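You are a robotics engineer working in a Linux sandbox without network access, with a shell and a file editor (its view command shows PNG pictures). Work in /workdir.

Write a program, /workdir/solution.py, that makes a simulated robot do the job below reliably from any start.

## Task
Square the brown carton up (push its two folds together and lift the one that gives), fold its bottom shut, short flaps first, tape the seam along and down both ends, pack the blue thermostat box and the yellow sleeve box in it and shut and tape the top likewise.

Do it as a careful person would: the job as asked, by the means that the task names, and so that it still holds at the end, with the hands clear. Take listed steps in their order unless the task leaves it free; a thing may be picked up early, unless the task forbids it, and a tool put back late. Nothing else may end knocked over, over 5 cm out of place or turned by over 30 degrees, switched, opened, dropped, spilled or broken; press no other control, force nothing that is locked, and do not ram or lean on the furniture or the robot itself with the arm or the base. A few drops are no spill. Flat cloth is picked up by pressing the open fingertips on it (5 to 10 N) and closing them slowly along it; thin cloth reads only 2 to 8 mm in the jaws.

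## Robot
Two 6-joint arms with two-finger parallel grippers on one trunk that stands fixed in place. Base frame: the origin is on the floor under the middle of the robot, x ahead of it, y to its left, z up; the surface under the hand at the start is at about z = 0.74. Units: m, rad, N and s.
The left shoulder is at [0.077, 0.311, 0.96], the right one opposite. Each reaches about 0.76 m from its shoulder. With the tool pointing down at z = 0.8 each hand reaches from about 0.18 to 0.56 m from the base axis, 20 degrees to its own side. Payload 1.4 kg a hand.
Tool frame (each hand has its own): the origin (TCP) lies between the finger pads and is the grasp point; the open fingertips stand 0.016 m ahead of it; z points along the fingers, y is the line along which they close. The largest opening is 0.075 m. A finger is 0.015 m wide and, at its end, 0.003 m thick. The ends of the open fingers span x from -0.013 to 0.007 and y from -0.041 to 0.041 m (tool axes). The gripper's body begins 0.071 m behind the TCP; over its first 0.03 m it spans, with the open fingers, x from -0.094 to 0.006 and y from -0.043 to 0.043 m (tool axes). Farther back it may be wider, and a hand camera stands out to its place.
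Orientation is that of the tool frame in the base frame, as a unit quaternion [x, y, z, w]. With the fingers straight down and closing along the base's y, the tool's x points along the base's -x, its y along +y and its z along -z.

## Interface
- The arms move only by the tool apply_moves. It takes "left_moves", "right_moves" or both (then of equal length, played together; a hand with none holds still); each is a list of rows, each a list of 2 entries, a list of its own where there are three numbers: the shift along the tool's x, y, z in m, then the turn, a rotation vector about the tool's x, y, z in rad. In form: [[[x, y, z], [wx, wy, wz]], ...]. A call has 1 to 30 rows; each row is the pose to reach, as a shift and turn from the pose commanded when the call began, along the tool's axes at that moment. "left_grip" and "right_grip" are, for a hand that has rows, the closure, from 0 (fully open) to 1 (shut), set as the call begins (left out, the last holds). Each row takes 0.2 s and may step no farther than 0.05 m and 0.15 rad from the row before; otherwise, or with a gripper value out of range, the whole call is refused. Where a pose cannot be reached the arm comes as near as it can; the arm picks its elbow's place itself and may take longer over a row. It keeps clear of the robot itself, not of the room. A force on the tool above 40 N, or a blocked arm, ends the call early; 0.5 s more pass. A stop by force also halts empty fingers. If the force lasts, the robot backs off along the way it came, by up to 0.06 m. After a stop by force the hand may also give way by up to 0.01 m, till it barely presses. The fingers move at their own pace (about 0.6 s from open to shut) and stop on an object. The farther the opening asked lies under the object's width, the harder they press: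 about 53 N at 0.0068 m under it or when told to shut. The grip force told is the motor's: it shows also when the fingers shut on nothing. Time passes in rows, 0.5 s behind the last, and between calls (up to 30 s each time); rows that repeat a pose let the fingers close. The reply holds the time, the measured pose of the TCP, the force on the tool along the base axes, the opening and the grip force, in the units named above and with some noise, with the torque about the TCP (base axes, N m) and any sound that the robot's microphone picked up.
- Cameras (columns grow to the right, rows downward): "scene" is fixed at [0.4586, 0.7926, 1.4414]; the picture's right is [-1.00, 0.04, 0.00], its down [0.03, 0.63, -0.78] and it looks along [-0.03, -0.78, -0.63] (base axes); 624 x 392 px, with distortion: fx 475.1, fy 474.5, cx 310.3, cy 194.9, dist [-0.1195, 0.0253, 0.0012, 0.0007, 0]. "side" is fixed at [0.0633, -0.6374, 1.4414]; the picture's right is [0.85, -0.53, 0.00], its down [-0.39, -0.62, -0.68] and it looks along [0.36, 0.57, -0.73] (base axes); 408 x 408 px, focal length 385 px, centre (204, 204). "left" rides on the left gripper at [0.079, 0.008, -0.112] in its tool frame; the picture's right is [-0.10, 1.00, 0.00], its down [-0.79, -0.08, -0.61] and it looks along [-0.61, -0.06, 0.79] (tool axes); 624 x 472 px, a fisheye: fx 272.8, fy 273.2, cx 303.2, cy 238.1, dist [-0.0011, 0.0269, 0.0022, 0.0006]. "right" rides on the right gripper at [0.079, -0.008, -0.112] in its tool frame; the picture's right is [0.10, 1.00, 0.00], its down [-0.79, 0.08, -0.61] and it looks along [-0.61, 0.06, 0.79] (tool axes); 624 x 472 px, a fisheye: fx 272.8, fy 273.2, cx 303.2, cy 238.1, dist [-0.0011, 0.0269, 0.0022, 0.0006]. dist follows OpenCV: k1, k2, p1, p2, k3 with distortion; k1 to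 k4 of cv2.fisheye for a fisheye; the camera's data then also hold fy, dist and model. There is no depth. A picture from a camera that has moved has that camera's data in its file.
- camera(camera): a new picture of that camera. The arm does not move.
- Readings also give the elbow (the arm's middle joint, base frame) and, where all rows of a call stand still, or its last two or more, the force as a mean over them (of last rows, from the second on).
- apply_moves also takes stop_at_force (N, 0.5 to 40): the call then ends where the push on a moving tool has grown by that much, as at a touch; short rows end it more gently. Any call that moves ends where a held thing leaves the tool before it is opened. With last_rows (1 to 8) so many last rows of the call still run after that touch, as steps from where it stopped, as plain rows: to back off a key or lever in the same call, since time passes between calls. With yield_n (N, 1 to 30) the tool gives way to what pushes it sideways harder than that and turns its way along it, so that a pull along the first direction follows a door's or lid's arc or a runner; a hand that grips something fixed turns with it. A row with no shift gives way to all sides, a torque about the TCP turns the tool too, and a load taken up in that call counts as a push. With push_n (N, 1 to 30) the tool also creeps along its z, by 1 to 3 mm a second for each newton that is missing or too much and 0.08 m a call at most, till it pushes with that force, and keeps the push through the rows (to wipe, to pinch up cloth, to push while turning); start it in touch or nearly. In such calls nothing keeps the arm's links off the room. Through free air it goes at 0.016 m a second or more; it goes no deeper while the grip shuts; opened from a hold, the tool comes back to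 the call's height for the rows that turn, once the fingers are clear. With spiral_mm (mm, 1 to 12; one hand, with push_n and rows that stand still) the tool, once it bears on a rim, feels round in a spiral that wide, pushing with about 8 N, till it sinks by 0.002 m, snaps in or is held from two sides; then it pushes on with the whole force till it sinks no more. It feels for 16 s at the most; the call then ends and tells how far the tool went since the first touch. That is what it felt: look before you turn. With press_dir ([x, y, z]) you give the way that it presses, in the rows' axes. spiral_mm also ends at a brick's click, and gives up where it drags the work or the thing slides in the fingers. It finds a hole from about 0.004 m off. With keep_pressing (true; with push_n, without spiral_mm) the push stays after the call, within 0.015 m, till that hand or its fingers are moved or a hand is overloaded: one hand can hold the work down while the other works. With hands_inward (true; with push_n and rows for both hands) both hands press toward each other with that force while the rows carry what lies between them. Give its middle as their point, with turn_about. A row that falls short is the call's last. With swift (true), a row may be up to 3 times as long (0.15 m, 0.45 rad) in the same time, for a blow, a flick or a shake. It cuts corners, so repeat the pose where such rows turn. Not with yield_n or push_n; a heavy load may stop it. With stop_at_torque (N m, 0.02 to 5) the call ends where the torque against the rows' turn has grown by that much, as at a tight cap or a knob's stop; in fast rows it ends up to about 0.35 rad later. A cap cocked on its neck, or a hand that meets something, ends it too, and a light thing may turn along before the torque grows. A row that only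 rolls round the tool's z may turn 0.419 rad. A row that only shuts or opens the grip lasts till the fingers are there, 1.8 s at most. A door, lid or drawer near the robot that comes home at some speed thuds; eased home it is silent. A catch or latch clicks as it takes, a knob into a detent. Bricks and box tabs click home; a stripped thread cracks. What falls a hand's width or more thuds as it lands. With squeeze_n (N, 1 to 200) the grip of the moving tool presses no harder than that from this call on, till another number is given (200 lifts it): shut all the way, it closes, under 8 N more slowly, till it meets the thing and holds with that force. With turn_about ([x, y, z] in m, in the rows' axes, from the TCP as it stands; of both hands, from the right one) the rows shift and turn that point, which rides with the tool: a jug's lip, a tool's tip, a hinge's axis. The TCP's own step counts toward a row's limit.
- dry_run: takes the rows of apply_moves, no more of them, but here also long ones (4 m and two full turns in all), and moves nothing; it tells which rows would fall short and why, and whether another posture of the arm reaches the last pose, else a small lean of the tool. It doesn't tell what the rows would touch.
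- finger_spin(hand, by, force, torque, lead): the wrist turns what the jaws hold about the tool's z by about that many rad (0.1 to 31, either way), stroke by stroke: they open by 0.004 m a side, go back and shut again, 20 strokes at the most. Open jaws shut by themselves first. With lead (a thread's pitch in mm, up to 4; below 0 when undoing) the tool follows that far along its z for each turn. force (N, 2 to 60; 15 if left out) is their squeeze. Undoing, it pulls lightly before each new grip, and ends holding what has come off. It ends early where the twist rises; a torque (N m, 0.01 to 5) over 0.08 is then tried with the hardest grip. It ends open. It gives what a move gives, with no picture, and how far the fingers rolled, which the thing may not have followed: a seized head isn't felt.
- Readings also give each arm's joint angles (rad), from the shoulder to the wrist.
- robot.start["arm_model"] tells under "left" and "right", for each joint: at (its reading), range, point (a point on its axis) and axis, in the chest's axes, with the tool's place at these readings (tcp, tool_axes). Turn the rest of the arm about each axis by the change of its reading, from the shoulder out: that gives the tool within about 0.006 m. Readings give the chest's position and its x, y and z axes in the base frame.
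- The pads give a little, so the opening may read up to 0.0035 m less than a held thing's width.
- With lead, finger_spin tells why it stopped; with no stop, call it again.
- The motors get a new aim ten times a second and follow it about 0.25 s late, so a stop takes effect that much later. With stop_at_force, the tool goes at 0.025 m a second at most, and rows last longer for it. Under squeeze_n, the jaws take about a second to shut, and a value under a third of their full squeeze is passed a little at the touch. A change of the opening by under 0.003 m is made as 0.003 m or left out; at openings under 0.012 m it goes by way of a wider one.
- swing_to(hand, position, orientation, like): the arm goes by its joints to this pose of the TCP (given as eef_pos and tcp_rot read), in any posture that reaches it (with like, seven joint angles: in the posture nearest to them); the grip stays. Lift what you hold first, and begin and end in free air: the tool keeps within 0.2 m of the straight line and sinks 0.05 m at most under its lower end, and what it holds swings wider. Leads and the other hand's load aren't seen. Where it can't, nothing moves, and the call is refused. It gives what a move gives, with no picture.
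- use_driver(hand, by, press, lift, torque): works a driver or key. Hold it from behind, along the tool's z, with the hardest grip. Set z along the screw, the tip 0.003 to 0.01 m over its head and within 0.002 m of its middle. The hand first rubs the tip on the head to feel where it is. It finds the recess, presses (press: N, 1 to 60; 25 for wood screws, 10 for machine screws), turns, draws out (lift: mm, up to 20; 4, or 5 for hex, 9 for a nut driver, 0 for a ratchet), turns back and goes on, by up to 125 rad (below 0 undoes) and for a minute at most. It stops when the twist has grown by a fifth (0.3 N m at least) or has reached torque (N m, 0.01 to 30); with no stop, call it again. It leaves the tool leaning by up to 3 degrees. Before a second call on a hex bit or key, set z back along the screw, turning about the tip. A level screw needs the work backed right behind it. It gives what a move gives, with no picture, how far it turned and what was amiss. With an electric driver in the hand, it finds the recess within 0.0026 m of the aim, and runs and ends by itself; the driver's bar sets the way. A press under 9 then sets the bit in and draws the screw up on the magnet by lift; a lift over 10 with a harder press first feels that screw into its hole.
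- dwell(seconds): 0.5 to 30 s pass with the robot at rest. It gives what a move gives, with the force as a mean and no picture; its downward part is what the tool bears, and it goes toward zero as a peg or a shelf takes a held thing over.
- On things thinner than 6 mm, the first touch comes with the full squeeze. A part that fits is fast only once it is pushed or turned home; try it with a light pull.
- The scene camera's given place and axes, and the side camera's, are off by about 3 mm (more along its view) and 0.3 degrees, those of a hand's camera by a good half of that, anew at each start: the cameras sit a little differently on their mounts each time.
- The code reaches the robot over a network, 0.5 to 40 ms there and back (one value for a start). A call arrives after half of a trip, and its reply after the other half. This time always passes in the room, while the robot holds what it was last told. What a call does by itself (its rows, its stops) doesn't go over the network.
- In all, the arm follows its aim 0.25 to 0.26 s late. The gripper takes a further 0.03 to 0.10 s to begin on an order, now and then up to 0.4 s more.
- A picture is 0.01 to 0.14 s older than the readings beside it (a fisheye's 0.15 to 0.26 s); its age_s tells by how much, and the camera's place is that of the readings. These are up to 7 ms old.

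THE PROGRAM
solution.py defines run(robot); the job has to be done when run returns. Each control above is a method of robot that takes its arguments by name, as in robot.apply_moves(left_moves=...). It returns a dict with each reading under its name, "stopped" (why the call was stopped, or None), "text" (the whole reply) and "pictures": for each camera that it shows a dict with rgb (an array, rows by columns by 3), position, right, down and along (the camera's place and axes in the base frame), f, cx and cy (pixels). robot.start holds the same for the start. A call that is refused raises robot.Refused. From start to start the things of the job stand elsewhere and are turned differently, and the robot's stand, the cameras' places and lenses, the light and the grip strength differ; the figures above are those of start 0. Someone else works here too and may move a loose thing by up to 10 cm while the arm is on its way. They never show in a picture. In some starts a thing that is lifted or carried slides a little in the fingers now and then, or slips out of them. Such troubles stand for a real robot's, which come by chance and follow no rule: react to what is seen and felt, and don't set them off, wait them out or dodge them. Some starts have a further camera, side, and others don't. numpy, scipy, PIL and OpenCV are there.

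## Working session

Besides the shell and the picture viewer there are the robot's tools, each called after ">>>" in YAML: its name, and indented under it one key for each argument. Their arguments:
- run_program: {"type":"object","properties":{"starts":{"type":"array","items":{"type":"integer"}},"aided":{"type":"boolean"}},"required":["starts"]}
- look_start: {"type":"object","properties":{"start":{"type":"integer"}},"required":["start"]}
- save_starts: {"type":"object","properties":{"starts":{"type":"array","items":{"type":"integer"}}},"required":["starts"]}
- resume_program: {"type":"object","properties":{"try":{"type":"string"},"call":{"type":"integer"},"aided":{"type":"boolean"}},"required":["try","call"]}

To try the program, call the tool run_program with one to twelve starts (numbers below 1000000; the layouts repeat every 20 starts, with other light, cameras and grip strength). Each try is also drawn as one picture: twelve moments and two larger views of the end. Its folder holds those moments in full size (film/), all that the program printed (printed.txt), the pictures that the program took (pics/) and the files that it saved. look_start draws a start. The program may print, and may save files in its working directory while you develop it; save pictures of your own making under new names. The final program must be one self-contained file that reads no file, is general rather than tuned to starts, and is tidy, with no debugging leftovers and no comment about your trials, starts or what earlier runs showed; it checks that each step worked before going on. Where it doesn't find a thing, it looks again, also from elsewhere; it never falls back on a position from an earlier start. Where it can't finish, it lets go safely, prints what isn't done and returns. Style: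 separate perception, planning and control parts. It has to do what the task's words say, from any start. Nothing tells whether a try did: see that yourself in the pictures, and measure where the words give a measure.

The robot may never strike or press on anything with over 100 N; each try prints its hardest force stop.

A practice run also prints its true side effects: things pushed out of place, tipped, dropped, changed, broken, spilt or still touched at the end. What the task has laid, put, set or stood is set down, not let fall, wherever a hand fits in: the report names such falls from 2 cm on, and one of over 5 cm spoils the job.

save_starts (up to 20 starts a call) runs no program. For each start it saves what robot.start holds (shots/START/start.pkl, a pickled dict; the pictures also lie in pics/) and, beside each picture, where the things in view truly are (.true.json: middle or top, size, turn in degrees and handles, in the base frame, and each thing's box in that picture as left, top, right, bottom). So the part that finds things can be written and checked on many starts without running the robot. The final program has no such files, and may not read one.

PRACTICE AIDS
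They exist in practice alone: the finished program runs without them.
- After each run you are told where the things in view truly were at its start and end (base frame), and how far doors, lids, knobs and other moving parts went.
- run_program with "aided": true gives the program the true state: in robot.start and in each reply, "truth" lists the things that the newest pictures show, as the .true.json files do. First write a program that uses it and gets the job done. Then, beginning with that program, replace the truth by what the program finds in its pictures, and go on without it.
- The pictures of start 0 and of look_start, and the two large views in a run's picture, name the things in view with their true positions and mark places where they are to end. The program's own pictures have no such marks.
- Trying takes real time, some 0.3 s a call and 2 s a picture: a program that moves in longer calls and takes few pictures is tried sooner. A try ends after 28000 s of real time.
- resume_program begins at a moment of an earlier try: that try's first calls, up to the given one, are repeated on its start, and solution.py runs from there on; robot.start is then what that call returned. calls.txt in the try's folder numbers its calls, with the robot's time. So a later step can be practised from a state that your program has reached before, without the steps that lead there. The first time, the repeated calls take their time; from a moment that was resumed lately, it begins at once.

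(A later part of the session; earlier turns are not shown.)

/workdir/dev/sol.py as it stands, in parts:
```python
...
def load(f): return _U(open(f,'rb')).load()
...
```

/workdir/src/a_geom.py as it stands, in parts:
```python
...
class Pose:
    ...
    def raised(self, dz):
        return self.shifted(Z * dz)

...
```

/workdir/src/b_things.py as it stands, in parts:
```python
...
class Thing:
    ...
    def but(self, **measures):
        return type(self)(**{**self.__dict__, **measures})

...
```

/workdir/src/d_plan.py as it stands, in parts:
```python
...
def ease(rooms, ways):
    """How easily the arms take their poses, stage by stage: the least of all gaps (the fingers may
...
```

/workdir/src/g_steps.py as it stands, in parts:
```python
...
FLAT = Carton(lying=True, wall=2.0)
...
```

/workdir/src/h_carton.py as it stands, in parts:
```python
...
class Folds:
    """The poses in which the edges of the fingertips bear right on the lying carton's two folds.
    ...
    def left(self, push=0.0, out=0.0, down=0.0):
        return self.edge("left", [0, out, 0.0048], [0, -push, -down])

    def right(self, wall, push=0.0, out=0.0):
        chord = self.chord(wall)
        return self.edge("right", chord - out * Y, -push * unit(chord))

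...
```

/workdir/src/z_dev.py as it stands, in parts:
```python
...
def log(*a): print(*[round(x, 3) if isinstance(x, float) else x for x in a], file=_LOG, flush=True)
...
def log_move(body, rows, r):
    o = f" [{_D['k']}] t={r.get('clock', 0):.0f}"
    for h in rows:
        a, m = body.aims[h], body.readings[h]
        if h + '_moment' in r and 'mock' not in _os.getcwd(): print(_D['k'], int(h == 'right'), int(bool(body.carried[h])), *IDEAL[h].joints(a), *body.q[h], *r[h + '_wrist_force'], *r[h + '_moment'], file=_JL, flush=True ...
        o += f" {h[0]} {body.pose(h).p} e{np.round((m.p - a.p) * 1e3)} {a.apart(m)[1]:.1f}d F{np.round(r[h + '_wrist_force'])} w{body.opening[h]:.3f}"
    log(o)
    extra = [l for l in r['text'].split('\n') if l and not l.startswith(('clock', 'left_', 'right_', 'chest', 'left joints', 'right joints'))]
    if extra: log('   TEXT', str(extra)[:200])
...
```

>>> run_program:
  starts: [4,9,10,11]
  aided: true

```text
start 4: the program ran to its end; ended at 648 s after 388 calls; force stops 1, the hardest at 40 N; side effects: none; picture: runs/078_start4/film.png
truly, at the start (base frame, m): brown carton middle [0.314, -0.172, 0.742], turned -84.0 degrees; blue thermostat box middle [0.305, 0.028, 0.76], turned -161.0 degrees; brown carton inside top [0.27, -0.177, 0.818], turned -84.0 degrees; yellow sleeve box middle [0.371, 0.174, 0.76], turned 172.0 degrees; brown carton back wall middle [0.33, -0.321, 0.751], turned to 178.0 degrees (shut 90.0, open 0.0); brown carton left wall middle [0.311, -0.142, 0.748], turned to 2.0 degrees (shut 90.0, open 0.0); brown carton front top flap middle [0.403, -0.163, 0.742], turned to 0.0 degrees (shut 90.0, open 0.0); brown carton left top flap middle [0.396, -0.133, 0.748], turned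 to 0.0 degrees (shut 90.0, open 0.0); brown carton back top flap middle [0.418, -0.312, 0.751], turned to 0.0 degrees (shut 90.0, open 0.0); brown carton right wall middle [0.333, -0.351, 0.744], turned to 2.0 degrees (shut 90.0, open 0.0); brown carton right top flap middle [0.417, -0.342, 0.744], turned to -0.0 degrees (shut 90.0, open 0.0); brown carton front bottom flap middle [0.226, -0.181, 0.742], turned to 0.0 degrees (shut 90.0, open 0.0); brown carton left bottom flap middle [0.227, -0.151, 0.748], turned to 0.0 degrees (shut 90.0, open 0.0); brown carton back bottom flap middle [0.241, -0.33, 0.751], turned to 0.0 degrees (shut 90.0, open 0.0); brown carton right bottom flap middle [0.248, -0.36, 0.744], turned to -0.0 degrees (shut 90.0, open 0.0); leaflet middle [0.586, -0.114, 0.873], turned -89.0 degrees
truly, at the end (base frame, m): brown carton middle [0.498, 0.023, 0.792], turned -108.0 degrees; red tape gun middle [0.363, -0.585, 0.769], turned 35.0 degrees; brown carton left wall middle [0.458, 0.149, 0.792], turned to 89.6 degrees (shut 90.0, open 0.0); brown carton left top flap middle [0.447, 0.113, 0.843], turned to 84.9 degrees (shut 90.0, open 0.0); brown carton back top flap middle [0.373, 0.064, 0.874], turned to 36.0 degrees (shut 90.0, open 0.0)
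truly, parts that move: brown carton back wall turns from 90 (shut) to 0 (open) degrees: 178 at the start, 48.4 to 178 on the way, 90.4 at the end; brown carton left wall turns from 90 (shut) to 0 (open) degrees: 2 at the start, 2 to 131.6 on the way, 89.6 at the end; brown carton front top flap turns from 90 (shut) to 0 (open) degrees: 0 at the start, -19.9 to 5.1 on the way, -5.4 at the end; brown carton left top flap turns from 90 (shut) to 0 (open) degrees: 0 at the start, -0.6 to 97.7 on the way, 84.9 at the end; brown carton back top flap turns from 90 (shut) to 0 (open) degrees: 0 at the start, -0.2 to 71.8 on the way, 36 at the end; brown carton right wall turns from 90 (shut) to 0 (open) degrees: 2 at the start, 2 to 131.6 on the way, 89.6 at the end; brown carton right top flap turns from 90 (shut) to 0 (open) degrees: -0 at the start, -0 to 94.3 on the way, 85.9 at the end; brown carton front bottom flap turns from 90 (shut) to 0 (open) degrees: 0 at the start, -1.5 to 90.3 on the way, 90 at the end
failed in fold_flaps Trouble('the arms have no room to fold the near flap')

start 9: the program ran to its end; ended at 862 s after 489 calls; force stops 2, the hardest at 54 N; side effects: none; picture: runs/078_start9/film.png
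truly, at the start (base frame, m): blue thermostat box middle [0.429, 0.009, 0.76], turned -180.0 degrees; brown carton inside top [0.4, -0.155, 0.818], turned -90.0 degrees; yellow sleeve box middle [0.477, 0.167, 0.76], turned 83.0 degrees; brown carton left bottom flap middle [0.36, -0.125, 0.748], turned to 0.0 degrees (shut 90.0, open 0.0); brown carton front bottom flap middle [0.356, -0.155, 0.742], turned to 0.0 degrees (shut 90.0, open 0.0); brown carton back bottom flap middle [0.356, -0.305, 0.751], turned to 0.0 degrees (shut 90.0, open 0.0); brown carton left wall middle [0.445, -0.125, 0.748], turned to 2.0 degrees (shut 90.0, open 0.0); brown carton back wall middle [0.445, -0.305, 0.751], turned to 178.0 degrees (shut 90.0, open 0.0); brown carton left top flap middle [0.53, -0.125, 0.748], turned to 0.0 degrees (shut 90.0, open 0.0); brown carton front top flap middle [0.534, -0.155, 0.742], turned to 0.0 degrees (shut 90.0, open 0.0); brown carton back top flap middle [0.534, -0.305, 0.751], turned to 0.0 degrees (shut 90.0, open 0.0)
truly, at the end (base frame, m): brown carton middle [0.476, -0.08, 0.792], turned -60.0 degrees; red tape gun middle [0.484, -0.594, 0.769], turned 10.0 degrees; brown carton right top flap middle [0.445, -0.178, 0.839], turned to 90.0 degrees (shut 90.0, open 0.0); brown carton back wall middle [0.344, -0.158, 0.792], turned to 90.4 degrees (shut 90.0, open 0.0); brown carton back top flap middle [0.377, -0.139, 0.843], turned to 90.3 degrees (shut 90.0, open 0.0); brown carton right wall middle [0.464, -0.211, 0.792], turned to 89.6 degrees (shut 90.0, open 0.0); brown carton back bottom flap middle [0.377, -0.139, 0.742], turned to 90.0 degrees (shut 90.0, open 0.0); brown carton front top flap middle [0.443, -0.099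, 0.843], turned to 90.3 degrees (shut 90.0, open 0.0)
truly, parts that move: brown carton left bottom flap turns from 90 (shut) to 0 (open) degrees: 0 at the start, 0 to 103.3 on the way, 89.7 at the end; brown carton front bottom flap turns from 90 (shut) to 0 (open) degrees: 0 at the start, 0 to 90 on the way, 90 at the end; brown carton back bottom flap turns from 90 (shut) to 0 (open) degrees: 0 at the start, -23.6 to 90.3 on the way, 90 at the end; brown carton left wall turns from 90 (shut) to 0 (open) degrees: 2 at the start, 2 to 133.5 on the way, 89.6 at the end; brown carton back wall turns from 90 (shut) to 0 (open) degrees: 178 at the start, 46.5 to 178 on the way, 90.4 at the end; brown carton left top flap turns from 90 (shut) to 0 (open) degrees: 0 at the start, -1.3 to 98 on the way, 90 at the end; brown carton front top flap turns from 90 (shut) to 0 (open) degrees: 0 at the start, -20.4 to 90.3 on the way, 90.3 at the end; brown carton back top flap turns from 90 (shut) to 0 (open) degrees: 0 at the start, -0.5 to 90.3 on the way, 90.3 at the end

start 10: the program ran to its end; ended at 858 s after 517 calls; force stops 0; side effects: none; picture: runs/078_start10/film.png
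truly, at the start (base frame, m): brown carton middle [0.343, -0.192, 0.742], turned -74.0 degrees; blue thermostat box middle [0.449, 0.044, 0.76], turned -178.0 degrees; brown carton inside top [0.3, -0.204, 0.818], turned -74.0 degrees; yellow sleeve box middle [0.391, 0.171, 0.76], turned 54.0 degrees; brown carton back wall middle [0.383, -0.337, 0.751], turned to 178.0 degrees (shut 90.0, open 0.0); brown carton back top flap middle [0.469, -0.313, 0.751], turned to 0.0 degrees (shut 90.0, open 0.0); brown carton back bottom flap middle [0.298, -0.36, 0.751], turned to 0.0 degrees (shut 90.0, open 0.0); brown carton left wall middle [0.335, -0.163, 0.748], turned to 2.0 degrees (shut 90.0, open 0.0); brown carton front top flap middle [0.428, -0.168, 0.742], turned to 0.0 degrees (shut 90.0, open 0.0); brown carton right bottom flap middle [0.309, -0.388, 0.744], turned to -0.0 degrees (shut 90.0, open 0.0); brown carton left top flap middle [0.417, -0.14, 0.748], turned to 0.0 degrees (shut 90.0, open 0.0); brown carton front bottom flap middle [0.257, -0.216, 0.742], turned to 0.0 degrees (shut 90.0, open 0.0); brown carton left bottom flap middle [0.253, -0.186, 0.748], turned to 0.0 degrees (shut 90.0, open 0.0); red tape gun middle [0.386, -0.523, 0.769], turned 19.0 degrees; leaflet middle [0.71, -0.196, 0.873], turned -93.0 degrees
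truly, at the end (base frame, m): brown carton middle [0.449, -0.058, 0.792], turned -54.0 degrees; red tape gun middle [0.394, -0.553, 0.769], turned 11.0 degrees; brown carton right top flap middle [0.427, -0.159, 0.839], turned to 90.0 degrees (shut 90.0, open 0.0); brown carton back wall middle [0.325, -0.149, 0.792], turned to 90.4 degrees (shut 90.0, open 0.0); brown carton back top flap middle [0.356, -0.127, 0.843], turned to 90.3 degrees (shut 90.0, open 0.0); brown carton right wall middle [0.449, -0.19, 0.792], turned to 89.6 degrees (shut 90.0, open 0.0); brown carton back bottom flap middle [0.356, -0.127, 0.742], turned to 90.0 degrees (shut 90.0, open 0.0); brown carton front top flap middle [0.418, -0.08, 0.843], turned to 90.3 degrees (shut 90.0, open 0.0)
truly, parts that move: brown carton back wall turns from 90 (shut) to 0 (open) degrees: 178 at the start, 49.1 to 178 on the way, 90.4 at the end; brown carton back top flap turns from 90 (shut) to 0 (open) degrees: 0 at the start, -0.6 to 90.3 on the way, 90.3 at the end; brown carton back bottom flap turns from 90 (shut) to 0 (open) degrees: 0 at the start, -23.2 to 90.1 on the way, 90 at the end; brown carton left wall turns from 90 (shut) to 0 (open) degrees: 2 at the start, 2 to 130.9 on the way, 89.6 at the end; brown carton front top flap turns from 90 (shut) to 0 (open) degrees: 0 at the start, -17.6 to 90.3 on the way, 90.3 at the end; brown carton right bottom flap turns from 90 (shut) to 0 (open) degrees: -0 at the start, -1.7 to 96.8 on the way, 89.7 at the end; brown carton left top flap turns from 90 (shut) to 0 (open) degrees: 0 at the start, -1.4 to 98.2 on the way, 90 at the end; brown carton front bottom flap turns from 90 (shut) to 0 (open) degrees: 0 at the start, -1.5 to 90.1 on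 the way, 90 at the end

start 11: the program ran to its end; ended at 774 s after 445 calls; force stops 0; side effects: none; picture: runs/078_start11/film.png
truly, at the start (base frame, m): brown carton middle [0.465, -0.143, 0.742], turned -101.0 degrees; blue thermostat box middle [0.558, 0.046, 0.76], turned -148.0 degrees; brown carton inside top [0.422, -0.134, 0.818], turned -101.0 degrees; yellow sleeve box middle [0.498, 0.218, 0.76], turned 41.0 degrees; brown carton front bottom flap middle [0.378, -0.126, 0.742], turned to 0.0 degrees (shut 90.0, open 0.0); brown carton left bottom flap middle [0.388, -0.097, 0.748], turned to 0.0 degrees (shut 90.0, open 0.0); brown carton back bottom flap middle [0.35, -0.273, 0.751], turned to 0.0 degrees (shut 90.0, open 0.0); brown carton left wall middle [0.471, -0.113, 0.748], turned to 2.0 degrees (shut 90.0, open 0.0); brown carton back wall middle [0.437, -0.29, 0.751], turned to 178.0 degrees (shut 90.0, open 0.0); brown carton right wall middle [0.431, -0.32, 0.744], turned to 2.0 degrees (shut 90.0, open 0.0); brown carton front top flap middle [0.553, -0.159, 0.742], turned to 0.0 degrees (shut 90.0, open 0.0); brown carton left top flap middle [0.554, -0.129, 0.748], turned to 0.0 degrees (shut 90.0, open 0.0); brown carton back top flap middle [0.524, -0.307, 0.751], turned to 0.0 degrees (shut 90.0, open 0.0); leaflet middle [0.769, -0.25, 0.873], turned -90.0 degrees
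truly, at the end (base frame, m): brown carton middle [0.452, -0.065, 0.792], turned -57.0 degrees; red tape gun middle [0.433, -0.594, 0.769], turned 11.0 degrees; brown carton right top flap middle [0.425, -0.165, 0.839], turned to 90.0 degrees (shut 90.0, open 0.0); brown carton right wall middle [0.446, -0.197, 0.792], turned to 89.6 degrees (shut 90.0, open 0.0); brown carton back top flap middle [0.355, -0.129, 0.843], turned to 90.3 degrees (shut 90.0, open 0.0); brown carton back wall middle [0.323, -0.15, 0.792], turned to 90.4 degrees (shut 90.0, open 0.0); brown carton back bottom flap middle [0.355, -0.129, 0.742], turned to 90.0 degrees (shut 90.0, open 0.0); brown carton front top flap middle [0.42, -0.086, 0.843], turned to 90.3 degrees (shut 90.0, open 0.0)
truly, parts that move: brown carton front bottom flap turns from 90 (shut) to 0 (open) degrees: 0 at the start, -0.1 to 90.3 on the way, 90 at the end; brown carton left bottom flap turns from 90 (shut) to 0 (open) degrees: 0 at the start, 0 to 100.2 on the way, 89.7 at the end; brown carton back bottom flap turns from 90 (shut) to 0 (open) degrees: 0 at the start, -24.4 to 90.3 on the way, 90 at the end; brown carton left wall turns from 90 (shut) to 0 (open) degrees: 2 at the start, 2 to 132.5 on the way, 89.6 at the end; brown carton back wall turns from 90 (shut) to 0 (open) degrees: 178 at the start, 47.5 to 178 on the way, 90.4 at the end; brown carton right wall turns from 90 (shut) to 0 (open) degrees: 2 at the start, 2 to 132.5 on the way, 89.6 at the end; brown carton front top flap turns from 90 (shut) to 0 (open) degrees: 0 at the start, -15.8 to 90.3 on the way, 90.3 at the end; brown carton left top flap turns from 90 (shut) to 0 (open) degrees: 0 at the start, -1.4 to 98 on the way, 90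 at the end
```

```bash
cd /workdir; cat > dev/sm <<'E'
#!/bin/bash
# sm RUNNUMBER [regex] : retries and stops of all its starts, with their step
for d in /workdir/runs/$1_start*; do echo "${d##*_}:"; awk -v re="${2:-!!|stopped|out of reach|thud}" '/^== step /{s=$3} /^ \[[0-9]+\]/{c=$1} $0 ~ re {print " s" s, c, $0}' $d/log.txt | sed -E 's/ +/ /g; s/; the commanded.*//' | cut -c1-${W:-130} | head -${N:-12}; done
E
chmod +x dev/sm; dev/sm 078 '!!|stopped|out of reach|thud|^T.* bar'
```

```text
start10:
 s8 [227] T [228] bar [0.276, -0.086, 0.866] -79.0 90 lbf=100 lw=87 rbf=96 rw=87
 s13 [409] T [410] bar [0.433, 0.026, 0.792] -69.0 90 bbf=90 fbf=90 lbf=90 ltf=98 lw=90 rbf=90 rtf=96 rw=90
start11:
 s8 [154] T [155] bar [0.274, -0.091, 0.866] -75.0 90 bbf=-12 lbf=100 lw=89 rbf=98 rw=89
 s13 [337] T [338] bar [0.433, 0.019, 0.792] -70.0 90 bbf=90 fbf=90 lbf=90 ltf=98 lw=90 rbf=90 rtf=96 rw=90
start4:
 s3 [58] TEXT ['stops so far: 1, the hardest at 40 N', 'stopped in row 7 (left hand): the force on the tool passed its limit at 40
 s3 [58] !! retry a move stopped: stopped in row 7 (left hand): the force on the tool passed its limit at 40 N (the readings are f
 s8 [161] T [162] bar [0.28, -0.091, 0.866] -79.0 90 lbf=99 lw=87 rbf=95 rw=87
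 s11 [316] TEXT ['stops so far: 1, the hardest at 40 N', 'stopped in row 5 (left hand): the held thing left the tool
 s11 [316] !! retry a move stopped: stopped in row 5 (left hand): the held thing left the tool
 s13 [363] T [364] bar [0.433, 0.02, 0.792] -70.0 90 bbf=90 fbf=90 lbf=90 ltf=96 lw=90 rbf=90 rtf=93 rw=90
 s13 [372] !! retry the near flap has jammed or slipped out of the fingers
 s13 [376] TEXT ['left hand out of reach, approached as far as the arm can: row 2 (row 2: joint 5 at its end (1 is at the shoulder
 s13 [378] !! retry the arms have no room to fold the near flap
 s13 [383] !! retry the arms have no room to fold the near flap
 s13 [385] !! retry the arms have no room to fold the near flap
 s13 [385] !! Trouble('the arms have no room to fold the near flap') 
start9:
 s5 [90] TEXT ['stops so far: 1, the hardest at 40 N', 'stopped in row 5 (right hand): the force on the tool passed its limit at 4
 s5 [90] !! retry a move stopped: stopped in row 5 (right hand): the force on the tool passed its limit at 40 N (the readings are 
 s8 [171] T [172] bar [0.281, -0.099, 0.866] -78.0 90 lbf=102 lw=89 rbf=98 rw=89
 s11 [306] TEXT ['stops so far: 2, the hardest at 54 N', 'stopped in row 6 (left hand): the force on the tool passed its limit at 
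 s11 [306] !! retry a move stopped: stopped in row 6 (left hand): the force on the tool passed its limit at 54 N (the readings are
 s13 [365] T [366] bar [0.435, 0.024, 0.792] -69.0 90 bbf=90 fbf=90 lbf=90 ltf=98 lw=90 rbf=90 rtf=96 rw=90
 s13 [374] !! retry the near flap has jammed or slipped out of the fingers
 s13 [379] TEXT ['left hand out of reach, approached as far as the arm can: row 1 (row 1: joint 5 at its end (1 is at the shoulder
```

```bash
cd /workdir; cat > dev/cl <<'E'
#!/bin/bash
# cl RUNDIR FROM TO [regex-to-drop]: log lines between two calls
awk -v a=$2 -v b=$3 'match($0,/\[[0-9]+\] /){c=substr($0,RSTART+1,RLENGTH-3)+0} c>=a && c<=b' /workdir/runs/$1/log.txt | grep -vE "${4:-^choose}" | sed -E 's/([0-9])\. /\1 /g; s/([0-9])\.\]/\1]/g; s/ +/ /g; s/\[ /[/g; s/ \]/]/g; s/([[ =w-])0\./\1./g; s/ t=[0-9]+//; s/ (bbf|fbf|lbf|rbf|lw|rw)=90//g' | cut -c1-${W:-170} | head -${N:-40}
E
chmod +x dev/cl; dev/cl 078_start4 367 383; echo; dev/cl 078_start9 369 380; echo; dev/cl 078_start11 342 348
```

```text
# [367] fit62 carton q=.81 sc45/45 le63/88 x=.357 y=-.008 yaw=19 near=2 far=-0 sd2.9 f[-3 -3 0] n[-4 1 0] l[-2 -1 0] r[-7 -2 0] | ltf=96 rtf=94
 [368] l [.256 .055 .895] e[-1 -0 -2] .8d F[-3 3 -0] w.075
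 TEXT ['stops so far: 1, the hardest at 40 N']
 [369] l [.258 .055 .896] e[1 -1 -0] .3d F[-2 0 0] w.003
 TEXT ['stops so far: 1, the hardest at 40 N']
 [370] l [.289 .066 .886] e[2 0 1] 1.5d F[-5 4 3] w.003
 TEXT ['stops so far: 1, the hardest at 40 N']
 [371] r [.384 -.026 .962] e[0 -0 -2] .6d F[1 1 -2] w.000
 TEXT ['stops so far: 1, the hardest at 40 N']
 [372] l [.31 .072 .859] e[4 -0 9] 9.1d F[-5 5 19] w.003
 TEXT ['stops so far: 1, the hardest at 40 N']
!! retry the near flap has jammed or slipped out of the fingers
 [373] l [.311 .072 .861] e[1 -0 1] 1.3d F[-3 0 2] w.003
 TEXT ['stops so far: 1, the hardest at 40 N']
 [374] r [.384 -.025 .961] e[-0 0 -0] .2d F[2 -0 -1] w.000
 TEXT ['stops so far: 1, the hardest at 40 N']
 [375] l [.311 .072 .863] e[-0 0 4] 1.9d F[-3 1 8] w.030
 TEXT ['stops so far: 1, the hardest at 40 N']
 [376] l [.312 .083 .863] e[-5 -23 -4] .8d F[0 -2 -1] w.030
 TEXT ['left hand out of reach, approached as far as the arm can: row 2 (row 2: joint 5 at its end (1 is at the shoulder); short by .004 m and .0 rad)', 'stops so far: 1,
 [377] l [.268 .468 .999] e[-2 -2 -0] .7d F[-1 -1 -2] w.030
 TEXT ['stops so far: 1, the hardest at 40 N']
 [378] r [.272 -.472 .998] e[2 -2 -2] .3d F[4 -2 1] w.000
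 TEXT ['stops so far: 1, the hardest at 40 N']
# [381] fit63 carton q=.96 sc0/0 le24/25 ri24/25 x=.420 y=.046 yaw=-17 near=44 left=48 far=-3 right=48 sd3.7 f[-5 0 0] l[-6 -1 0] | btf=36 ltf=85
!! retry the arms have no room to fold the near flap
 [382] l [.268 .468 .999] e[-0 0 1] .2d F[-1 -1 -2] w.030
 TEXT ['stops so far: 1, the hardest at 40 N']
 [383] r [.272 -.471 .999] e[0 1 0] .1d F[2 -1 0] w.000
 TEXT ['stops so far: 1, the hardest at 40 N']
!! retry the arms have no room to fold the near flap

# [369] fit61 carton q=.81 sc29/33 le58/75 x=.364 y=-.005 yaw=21 near=2 far=-0 sd2.8 f[0 -1 0] n[0 0 0] l[0 -1 0] r[0 -1 0] | ltf=98 rtf=96
 [370] l [.257 .054 .896] e[-3 1 -1] .7d F[-1 2 2] w.075
 TEXT ['stops so far: 2, the hardest at 54 N']
 [371] l [.259 .054 .897] e[-1 0 0] .6d F[-1 1 0] w.003
 TEXT ['stops so far: 2, the hardest at 54 N']
 [372] l [.288 .065 .886] e[-2 1 1] 1.4d F[-4 2 4] w.003
 TEXT ['stops so far: 2, the hardest at 54 N']
 [373] r [.389 -.027 .965] e[1 -1 -1] .6d F[-1 0 -3] w.000
 TEXT ['stops so far: 2, the hardest at 54 N']
 [374] l [.31 .073 .861] e[2 1 12] 9.2d F[-4 6 18] w.003
 TEXT ['stops so far: 2, the hardest at 54 N']
!! retry the near flap has jammed or slipped out of the fingers
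 [375] l [.311 .074 .863] e[0 0 1] 1.1d F[-1 3 1] w.003
 TEXT ['stops so far: 2, the hardest at 54 N']
 [376] r [.391 -.028 .965] e[2 -0 1] .4d F[1 1 1] w.000
 TEXT ['stops so far: 2, the hardest at 54 N']
 [377] l [.309 .073 .866] e[-1 0 5] 1.2d F[-1 1 4] w.030
 TEXT ['stops so far: 2, the hardest at 54 N']
 [378] l [.311 .108 .873] e[-2 -0 1] .5d F[-0 -2 -5] w.030
 TEXT ['stops so far: 2, the hardest at 54 N']
 [379] l [.311 .113 .874] e[7 -33 -9] 3.2d F[0 -2 -2] w.030
 TEXT ['left hand out of reach, approached as far as the arm can: row 1 (row 1: joint 5 at its end (1 is at the shoulder); short by .005 m and .0 rad)', 'stops so far: 2,
 [380] l [.272 .47 .999] e[2 0 -1] .6d F[0 0 -2] w.030
 TEXT ['stops so far: 2, the hardest at 54 N']

 [342] l [.257 .059 .896] e[-2 1 -1] .6d F[-4 3 0] w.075
 [343] l [.26 .058 .896] e[-0 -0 -1] .2d F[0 -1 1] w.003
 [344] l [.289 .069 .884] e[-1 1 -1] .5d F[-5 4 1] w.003
 [345] r [.387 -.024 .963] e[1 1 -2] .5d F[-2 0 -2] w.000
 [346] l [.311 .075 .859] e[2 0 9] 8.3d F[-3 6 18] w.004
T [347] down [.438, .014, .793] -72.0 88 btf=72 ftf=-16 ltf=88 rtf=89
 [348] l [.295 .069 .881] e[1 -0 -1] 1.3d F[4 -1 -1] w.003
```

```bash
cd /workdir; sed -i "s/'left joints', 'right joints'))/'left joints', 'right joints', 'stops so far'))/" src/z_dev.py; D="^choose|TEXT \[.stops so far[^']*'\]"; dev/cl 078_start4 52 62 "$D"; echo; dev/cl 078_start9 85 91 "$D"; echo; dev/cl 078_start9 302 309 "$D"; echo;  W=130 dev/lg 078_start10 0-8 '==|tape g' | sed 's/ at call//; s/ t=.*//' | tr '\n' ';'
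```

```text
# [53] fit10 yellow q=.97 sc1/3 le66/66 x=.331 y=.205 yaw=-0 sd2.5 err [-2 1 0] yaw -1.0 tilt 0
 [54] r [.269 -.47 .999] e[-1 -0 -1] .5d F[1 -2 -1] w.075
 [55] l [.301 .028 .839] e[-2 1 0] .3d F[-3 2 0] w.075
# [57] fit11 blue t q=.97 sc2/4 le67/67 x=.303 y=.028 yaw=19 sd2.4 err [-2 -0 0] yaw -.4 tilt 0
 [58] l [.3 .026 .794] e[-3 -1 25] 2.2d F[1 1 6] w.074
 TEXT ['stops so far: 1, the hardest at 40 N', 'stopped in row 7 (left hand): the force on the tool passed its limit at 40 N (the readings are from after the stop); the c
!! retry a move stopped: stopped in row 7 (left hand): the force on the tool passed its limit at 40 N (the readings are from after the stop); the commanded pose is now th
 [59] l [.3 .026 .794] e[0 1 0] .1d F[-1 3 5] w.074
 [60] r [.268 -.47 .999] e[-1 0 -1] .4d F[3 -2 2] w.075
 [61] l [.297 .03 .832] e[-3 2 -3] 1.0d F[0 -0 -2] w.075
 [62] l [.3 .03 .836] e[-2 3 -2] 1.0d F[1 1 -2] w.075

# [85] fit16 carton q=.98 sc29/29 le65/67 ri71/72 x=.429 y=-.156 yaw=-15 sd2.1 n[-2 2 0] f[-3 3 0] l[-1 2 0] r[-4 3 0] | 
 [86] l [.48 .051 .749] e[-1 1 2] .3d F[2 0 2] w.000 r [.374 -.361 .753] e[-0 -1 5] .6d F[-2 -5 9] w.000
lag {'left': -.0028687534536705472, 'right': -.0003695023826155719}
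 [87] l [.477 .039 .748] e[2 0 8] 1.7d F[1 5 7] w.000 r [.375 -.35 .757] e[-1 -0 -1] .3d F[1 -2 -3] w.000
 [88] l [.473 .03 .748] e[7 5 5] 1.1d F[-1 10 8] w.000 r [.378 -.338 .758] e[-0 -11 -9] 4.0d F[0 -11 1] w.000
 [89] l [.472 .031 .749] e[8 10 3] 1.4d F[7 14 7] w.000 r [.388 -.325 .833] e[1 -32 -21] 11.1d F[-3 -22 3] w.000
 [90] l [.471 .03 .75] e[13 16 -1] 3.3d F[-1 5 2] w.000 r [.385 -.321 .832] e[0 -36 -24] 13.2d F[1 -5 -0] w.000
 TEXT ['stops so far: 1, the hardest at 40 N', 'stopped in row 5 (right hand): the force on the tool passed its limit at 40 N (the readings are from after the stop); the 
!! retry a move stopped: stopped in row 5 (right hand): the force on the tool passed its limit at 40 N (the readings are from after the stop); the commanded pose is now t
 [91] l [.472 .031 .75] e[0 0 -0] .1d F[1 4 2] w.000

 [302] r [.347 -.269 1.025] e[1 1 1] .4d F[0 1 -1] w.000
 [303] l [.332 .202 .839] e[-3 -2 -0] .6d F[-3 1 2] w.075
# [305] fit48 blue t q=1.00 sc12/12 le67/67 x=.335 y=.205 yaw=0 sd2.4 err [-1 3 0] yaw -.9 tilt 0
 [306] l [.329 .205 .794] e[-7 0 25] 1.3d F[3 -1 6] w.075
 TEXT ['stops so far: 2, the hardest at 54 N', 'stopped in row 6 (left hand): the force on the tool passed its limit at 54 N (the readings are from after the stop); the c
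!! retry a move stopped: stopped in row 6 (left hand): the force on the tool passed its limit at 54 N (the readings are from after the stop); the commanded pose is now th
 [307] l [.329 .204 .794] e[0 -0 0] .1d F[-0 -0 4] w.075
 [308] r [.347 -.267 1.025] e[0 2 -0] .3d F[3 -1 2] w.000
 [309] l [.33 .203 .832] e[1 -0 -3] .2d F[1 -0 -2] w.075

== step 0 survey 0;== step 1 calibrate 2;== step 2 find_things 32;# [38] fit7 tape g q=.96 le7/9 ri57/57 sc14/16 si19/19 x=.388 y=-.522 yaw=19 sd2.6 err [2 1 0] yaw .2 tilt 0 handle [2 0 0];== step 3 clear_the_table 38;== step 4 slide_into_place 68;== step 5 square_up 90;== step 6 stand_bottom_up 188;== step 7 crease_short_flaps 210;== step 8 fold_flaps 220;
```

```bash
cd /workdir; cat > dev/sq.py <<'E'
import re,glob,sys
for d in sorted(glob.glob('runs/*')):
    if int(d[5:8])<int(sys.argv[1]): continue
    try: L=open(d+'/log.txt').read().split('\n')
    except: continue
    for i,l in enumerate(L):
        if l.startswith('lag {'):
            lag=[round(float(x)*1e3,1) for x in re.findall(r': ([-\d.e]+)',l)]; o=[]; end=''
            for m in L[i+2:i+12]:
                if m.startswith(('T ','!!')): end=re.sub(r'^T.*\] | rw=\d+','',m)[:22]; break
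                p=re.findall(r'[lr] \[([^\]]*)\] e\[[^\]]*\] ([\d.]+)d F\[([^\]]*)\]',m)
                if len(p)==2:
                    z=[round((float(x[0].split()[2])-.74)*1e3) for x in p]; F=[round(float(x[2].split()[1])) for x in p]
                    o.append('z%d/%d F%d/%d'%(*z,F[0],-F[1]))
            print(d[5:].replace('_start','/'),lag,' | '.join(o),end)
E
python3 dev/sq.py 65; dev/cl 078_start4 63 66; dev/cl 078_start9 310 313 | grep '^#'
```

```text
065/12 [-4.5, 0.5] z7/20 F10/10 | z7/105 F9/10 -105.0 0 lw=37
065/4 [-1.9, -1.3] z11/18 F10/12 | z11/103 F12/12 -90.0 1 lw=37
066/0 [-4.6, -0.3] z7/19 F9/6 | z7/104 F10/13 -107.0 0 lw=37
066/12 [-4.6, -0.2] z7/20 F9/8 | z7/104 F10/14 -104.0 0 lw=37
066/7 [-1.9, -1.5] z9/18 F9/8 | z10/103 F12/13 -107.0 1 lw=37
070/1 [-2.9, -1.6] z8/19 F11/10 | z8/100 F12/15 -105.0 0 lw=36
070/2 [-4.6, 1.2] z7/20 F10/11 | z7/94 F15/19 | z7/107 F16/19 -106.0 0 lw=37
070/3 [-2.3, -1.8] z9/17 F10/11 | z9/100 F11/15 -105.0 0 lw=36
070/5 [-6.6, -0.9] z4/20 F12/11 | z4/105 F10/12 -99.0 0 lw=37
072/2 [-4.2, 1.6] z7/139 F4/0 | z7/140 F4/2 | z6/139 F3/2 -107.0 0 lw=63
073/2 [-3.6, 1.5] z6/140 F5/2 | z6/140 F4/-1 | z6/154 F0/2 -107.0 1 lw=73
074/2 [-4.5, 1.1] z7/19 F8/6 | z6/94 F15/20 | z7/95 F16/22 | z7/117 F21/24 -105.0 0 lw=44
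075/1 [-3.3, -1.5] z8/19 F9/12 | z8/103 F11/15 -106.0 0 lw=36
075/3 [-3.1, -1.8] z9/17 F11/10 | z9/100 F11/16 -105.0 0 lw=35
075/6 [-4.2, -0.7] z7/19 F9/10 | z6/104 F11/13 -106.0 0 lw=37
075/8 [-3.2, -0.3] z8/20 F11/10 | z8/104 F11/16 -107.0 0 lw=36
078/10 [-5.2, 10.1] z6/35 F5/3 | z6/124 F2/2 -105.0 0 
078/10 [-4.7, 9.2] z6/34 F6/2 | z7/123 F1/3 -104.0 0 
078/10 [-4.9, 9.1] z6/35 F4/0 | z7/123 F2/-2 -103.0 0 
078/10 [-5.3, -1.2] z6/18 F8/9 | z6/105 F9/12 -105.0 0 lw=37
078/11 [-3.4, -2.8] z7/18 F10/8 | z7/100 F12/15 -104.0 0 lw=36
078/4 [-1.4, -1.5] z11/17 F10/12 | z11/103 F12/13 -89.0 0 lw=37
078/9 [-2.9, -0.4] z8/18 F10/11 | z9/93 F14/22 | z10/92 F5/5 !! retry a move stoppe
078/9 [-3.0, 0.0] z8/28 F10/11 | z9/106 F13/16 -104.0 0 lw=38
# [64] fit12 blue t q=.98 sc0/1 le45/45 x=.361 y=.010 yaw=17 sd2.6 err [-2 -2 0] yaw -.9 tilt 0
 [65] l [.362 .01 .84] e[0 -0 1] .6d F[-6 4 0] w.075
 TEXT ['stops so far: 1, the hardest at 40 N']
# [313] fit49 blue t q=1.00 sc12/12 le53/53 x=.349 y=.231 yaw=0 sd2.4 err [0 2 0] yaw -.6 tilt 0
```

```bash
cd /workdir; sed -n 176,291p src/g_steps.py; dev/sp <<'E'
cell=load('runs/078_start10/step4.pkl')[0]
print({k:(round(t.x,3),round(t.y,3),round(t.yaw)) for k,t in cell.things.items()})
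rooms=cell.rooms('carton')
for y in (-.16,-.145,-.13,-.115,-.10):
  for yaw in (-15,-8):
    f=Folds(FLAT.but(x=.42,y=y,yaw=yaw))
    print(y,yaw,[round(ease(rooms,{h:[p]}),3) for h,p in (('left',f.left(out=.025)),('left',f.left(out=.05)),('right',f.right(2,out=.025).raised(-.005)))])
E
```

```text
    cell.travel(hand, place.raised(0.035) @ cell.held[hand].base.inv())
    set_down(cell, hand, place)


# Boxes

SLOTS = [(0.335, 0.205, 0), (0.495, 0.205, 0)]
HANDOVERS = list(product((0.42, 0.36, 0.48), (0.0, -0.04), (0, 30, 60, -30)))


def box_grasps(box, tilts=(0, -15, 15, -30, 30, -45, -55), shifts=(0, -0.025, 0.025)):
    """The tool's poses across a box, the plainest first."""
    styles = sorted(product((0, 180), tilts, shifts), key=lambda s: abs(s[1]) + 1300 * abs(s[2]))
    return [Pose(R=rz(turn)) @ Pose([shift, 0, box.size[2] - 0.011], ry(tilt) @ DOWN)
            for turn, tilt, shift in styles]


def plan_box_move(cell, hand, box, spots):
    """A grasp and a place, at one of the spots (x, y, yaw), with which this hand can move it."""
    rooms = cell.rooms(box.name, opening=OPEN)
    spots = sorted(spots, key=lambda spot: abs(spot[0] - box.x) > 0.09)
    places = [on_table(x, y, yaw + turn) for x, y, yaw in spots for turn in (0, 180)]
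    clear = [place for place in places if not any(
        block.distance(box.at(place).solids()[0].spheres()[:, :3]).min() < 0.03
        for block in cell.obstacles(box.name))]

    def ratings(grasp):
        return [min(grasp_ease(rooms, hand, place @ grasp), 0.015) for place in clear]

    def rate(grasp):
        rating = grasp_ease(rooms, hand, box.base @ grasp)
        return min(rating, max(ratings(grasp), default=-1)) if rating > 0 else rating

    grasp = choose(box_grasps(box), rate, f"move the {box.name}", 0.015, 0.006)
    return grasp, clear[np.argmax(ratings(grasp))]


def move_box(cell, hand, name, spots):
    place = take(cell, hand, name, lambda box: plan_box_move(cell, hand, box, spots))
    lift(cell, hand, 0.035)
    put(cell, hand, place)


def plan_laying_flat(cell, hand, box):
    """A grasp, and the poses that tip a box over a long edge."""
    rooms = cell.rooms(box.name, opening=OPEN)

    def way(grasp, side):
        edge = Pose(Y * side * box.thickness / 2)
        poses = [box.base @ edge @ Pose(0.002 * Z, rx(-side * angle)) @ edge.inv() @ grasp
                 for angle in (0, 16, 32, 48)]
        return poses + [poses[-1].backed(0.05)]

    options = ((grasp, way(grasp, side)) for grasp, side in product(box_grasps(box), (1, -1)))
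    return choose(options, lambda o: ease(rooms, {hand: o[1]}), f"lay the {box.name} flat", 0.012)


def lay_box_flat(cell, hand, name):
    way = take(cell, hand, name, lambda box: plan_laying_flat(cell, hand, box))
    cell.body.move(step=0.008, turn=4, rest=2, **{hand: way[:-1]})
    cell.alternatives += let_go(cell, hand).fallen()
    cell.body.move(step=0.008, rest=2, **{hand: [way[-1], way[-1].raised(0.03)]})
    cell.look(name, (hand,))


def rake_box(cell, name):
    """Draws a box that is too far away to be grasped nearer, with a fingertip behind it."""
    def ways(box, hand, dip):
        out = unit((box.base.p - [0.25, 0, 0]) * [1, 1, 0])
        edge = np.min(BOX_SIZE[:2] / 2 / (np.abs(out @ box.base.R[:, :2]) + 1e-9))
        R = frame(cos(dip) * out - sin(dip) * Z, -out)
        stages = ((0, 0.065), (0.03, 0.055), (0.03, 0.02), (-0.06, 0.02), (-0.055, 0.07))
        return {hand: [tip_at(box.base.p + out * (edge + d) + Z * z, R) for d, z in stages]}

    def plan(box):
        rooms = cell.rooms(name)
        options = [ways(box, hand, dip) for dip in (65, 55, 48, 42) for hand in HANDS]
        return from_first(choose(options, lambda o: ease(rooms, o), f"reach the {name}", 0.012))

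    chosen = cell.approach(name, plan, grip=1)[1]
    cell.body.move(step=0.012, rest=2, **chosen)
    cell.look(name, tuple(chosen))


def in_slot(box):
    return abs(wrap(box.yaw, 180)) < 12 and any(np.hypot(box.x - x, box.y - y) < 0.02
                                                for x, y, _ in SLOTS)


def possible(plan, *arguments):
    with suppress(Trouble):
        plan(*arguments)
        return True
    return False


def advance_a_box(cell, boxes):
    """Does the best thing that can be done to bring one of the boxes nearer to a slot."""
    for (hand, spots), box in product((("left", SLOTS), ("right", HANDOVERS)), boxes):
        if box.on_side and possible(plan_laying_flat, cell, hand, box):
            return lay_box_flat(cell, hand, box.name)
        if not box.on_side and possible(plan_box_move, cell, hand, box, spots):
            return move_box(cell, hand, box.name, spots)
    return rake_box(cell, max(boxes, key=lambda box: box.x).name)


def clear_the_table(cell):
    """Lines the boxes up on the left, out of the way. The right hand passes on a far one."""
    for _ in range(8):
        boxes = [cell.things[name] for name in BOXES if name in cell.things]
        waiting = sorted((box for box in boxes if not in_slot(box)), key=lambda box: -box.y)
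        if not waiting:
            return
        advance_a_box(cell, waiting)
        cell.rest("right")
    raise Trouble("the boxes do not stay where they are put")Traceback (most recent call last):
  File "/tmp/s2.py", line 2, in <module>
    cell=load('runs/078_start10/step4.pkl')[0]
         ~~~~^^^^^^^^^^^^^^^^^^^^^^^^^^^^^^
  File "<string>", line 7, in load
FileNotFoundError: [Errno 2] No such file or directory: 'runs/078_start10/step4.pkl'
```

```bash
cd /workdir; ls runs/078_start10 | tr '\n' ' ' | cut -c1-300; ls runs/078_start10 | wc -l;  ls runs/078_start11 | wc -l; ls runs/078_start11 | grep -c step; du -sh runs/078_start10
```

```text
calls.txt film film.png fit1.pkl fit10.pkl fit11.pkl fit12.pkl fit13.pkl fit14.pkl fit15.pkl fit16.pkl fit17.pkl fit18.pkl fit19.pkl fit2.pkl fit20.pkl fit21.pkl fit22.pkl fit23.pkl fit24.pkl fit25.pkl fit26.pkl fit27.pkl fit28.pkl fit29.pkl fit3.pkl fit30.pkl fit31.pkl fit32.pkl fit33.pkl fit34.pkl
110
98
18
105M	runs/078_start10
```

```bash
cd /workdir; ls runs/078_start10 | grep step | tr '\n' ' '; cat dev/sp
```

```text
step0.pkl step1.pkl step10.pkl step11.pkl step12.pkl step13.pkl step14.pkl step15.pkl step16.pkl step17.pkl step2.pkl step3.pkl step4.pkl step5.pkl step6.pkl step7.pkl step8.pkl step9.pkl #!/bin/bash
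rm -f /workdir/v/a.png; ( echo "exec(open('/workdir/dev/sol.py').read())"; cat ) > /tmp/s2.py; OMP_NUM_THREADS=1 python3 /tmp/s2.py "$@"
```

```bash
cd /workdir; cat dev/sol.py | cut -c1-220; dev/sp <<'E'
cell=load('/workdir/runs/078_start10/step4.pkl')[0]
print({k:(round(t.x,3),round(t.y,3),round(t.yaw)) for k,t in cell.things.items()})
rooms=cell.rooms('carton')
for y in (-.16,-.145,-.13,-.115,-.10):
  for yaw in (-15,-8):
    f=Folds(FLAT.but(x=.42,y=y,yaw=yaw))
    print(y,yaw,[round(ease(rooms,{h:[p]}),3) for h,p in (('left',f.left(out=.025)),('left',f.left(out=.05)),('right',f.right(2,out=.025).raised(-.005)))])
E
```

```text
# loads the built solution for offline use:  exec(open('/workdir/dev/sol.py').read())
import os,pickle,glob,json,time
os.makedirs('/tmp/w',exist_ok=True); os.chdir('/tmp/w')
exec(compile(open('/workdir/solution.py').read(),'/workdir/solution.py','exec'))
_s=open('/workdir/dev/lib.py').read(); exec(_s[_s.index('def rq('):])
def log(*a): print(*a)
def load(f): return _U(open(f,'rb')).load()
def load_fit(run,n):
    d=load(f'/workdir/runs/{run}/fit{n}.pkl'); P=[]
    for m in d['pics']:
        k=m['data'].get('call',0); C=[int(l.split()[0]) for l in open(f'/workdir/runs/{run}/calls.txt') if l.strip().endswith('camera')]; F=sorted(glob.glob(f'/workdir/runs/{run}/pics/*.png'),key=lambda x:int(x.split('/'
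        f=F[len(F)-(len(C)-C.index(k))]; assert f.endswith(m['name']+'.png'),(f,k)
        p=Picture(m['name'],dict(m['data'],rgb=cv2.imread(f)[:,:,::-1]),m['camera'],m['doubt'],m['spheres']); p.screens=m['screens']; p.usable=np.unpackbits(m['usable'])[:p.usable.size].reshape(p.usable.shape).astype(np.
    d['P']=P; return d
def show_fits(items,cols=3,scale=.8,only=None):
    ims=[]
    for run,n in items:
        d=load_fit(run,n)
        ims+=[label(draw(p,d['thing'].blocks(),c,scale,mask=False),f"{run[:3]}/{run.split('start')[1]} fit{n} {p.name}") for p,c in zip(d['P'],d['cameras']) if not only or p.name in only]
    sheet(ims,cols)

def why(rooms, ways):
    B=[]
    for h,way in ways.items():
        r=rooms[h]; q=np.array([r.arm.joints(p) for p in way]); M=np.minimum(q-JOINT_LOW,JOINT_HIGH-q); i,j=np.unravel_index(M.argmin(),M.shape)
        C,R=r.arm.spheres(q,r.tool_spheres); B.append((C,R)); o=f'{h}: margin {M.min():.2f} (pose {i} joint {j})'
        G={'shelf':SHELF.distance(C)-R,'table':C[...,2]-TABLE+.025-R}
        Ci,Ri=r.true_and_reckoned(q)[1]; G['mastI']=MAST_ZONE.distance(Ci)-Ri; G['shelfI']=SHELF.distance(Ci)-Ri
        if r.blocks: G['blocks']=np.min([b.distance(C) for b in r.blocks],axis=0)-R
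        for n,g in G.items(): i,j=np.unravel_index(g.argmin(),g.shape); o+=f' {n} {g.min():.3f} (p{i} s{j})'
        print(o)
    if len(B)==2:
        (a,ra),(b,rb)=B; d=np.linalg.norm(a[:,:,None]-b[:,None],axis=-1)-ra[:,None]-rb; print('arms %.3f'%d.min(),np.unravel_index(d.argmin(),d.shape))

def tape_why(cell,carton):
    held = Gun(origin=Pose()).at(WORKING_GRASP.inv())
    rooms = {"left": cell.room("left", ["carton"], 0.0, alone=True), "right": cell.room("right", ["carton"], 0.022, held, alone=True)}
    first = roller_way(carton, held, [WAITING, ONTO_FIRST_END[0], FIRST_HALF[-2]])
    last = roller_way(carton, held, [*SECOND_HALF[:2], SECOND_HALF[4], SECOND_HALF[-1], *CUTTING, *LEAVING])
    left = [holding(carton, 0.075)] + [holding(carton, 0)] * 2 + [keeping(carton, 0)] * len(last)
    why(rooms, {"left": left, "right": first + last})
    q={h:np.array([rooms[h].arm.joints(p) for p in w]) for h,w in {"left": left, "right": first + last}.items()}
    print('  between',rooms['left'].gap_to(q['left'],rooms['right'],q['right']))
def pic(run,k):
    C=[int(l.split()[0]) for l in open(f'/workdir/runs/{run}/calls.txt') if l.strip().endswith('camera')]; F=sorted(glob.glob(f'/workdir/runs/{run}/pics/*.png'),key=lambda x:int(x.split('/')[-1].split('_')[0]))
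    return F[len(F)-(len(C)-C.index(k))]
{'carton': (0.361, -0.265, 16), 'leaflet': (0.613, -0.2, -3), 'tape gun': (0.388, -0.522, 19), 'yellow sleeve box': (0.334, 0.205, 0), 'blue thermostat box': (0.495, 0.204, 0)}
-0.16 -15 [0.025, 0.002, -0.016]
-0.16 -8 [0.017, -0.005, -0.017]
-0.145 -15 [0.01, -0.008, -0.015]
-0.145 -8 [0.003, -0.009, -0.016]
-0.13 -15 [-0.002, -0.008, -0.01]
-0.13 -8 [-0.008, -0.009, -0.007]
-0.115 -15 [-0.008, -0.012, 0.003]
-0.115 -8 [-0.009, -0.018, 0.007]
-0.1 -15 [-0.009, -0.017, 0.017]
-0.1 -8 [-0.009, -0.018, 0.021]
```

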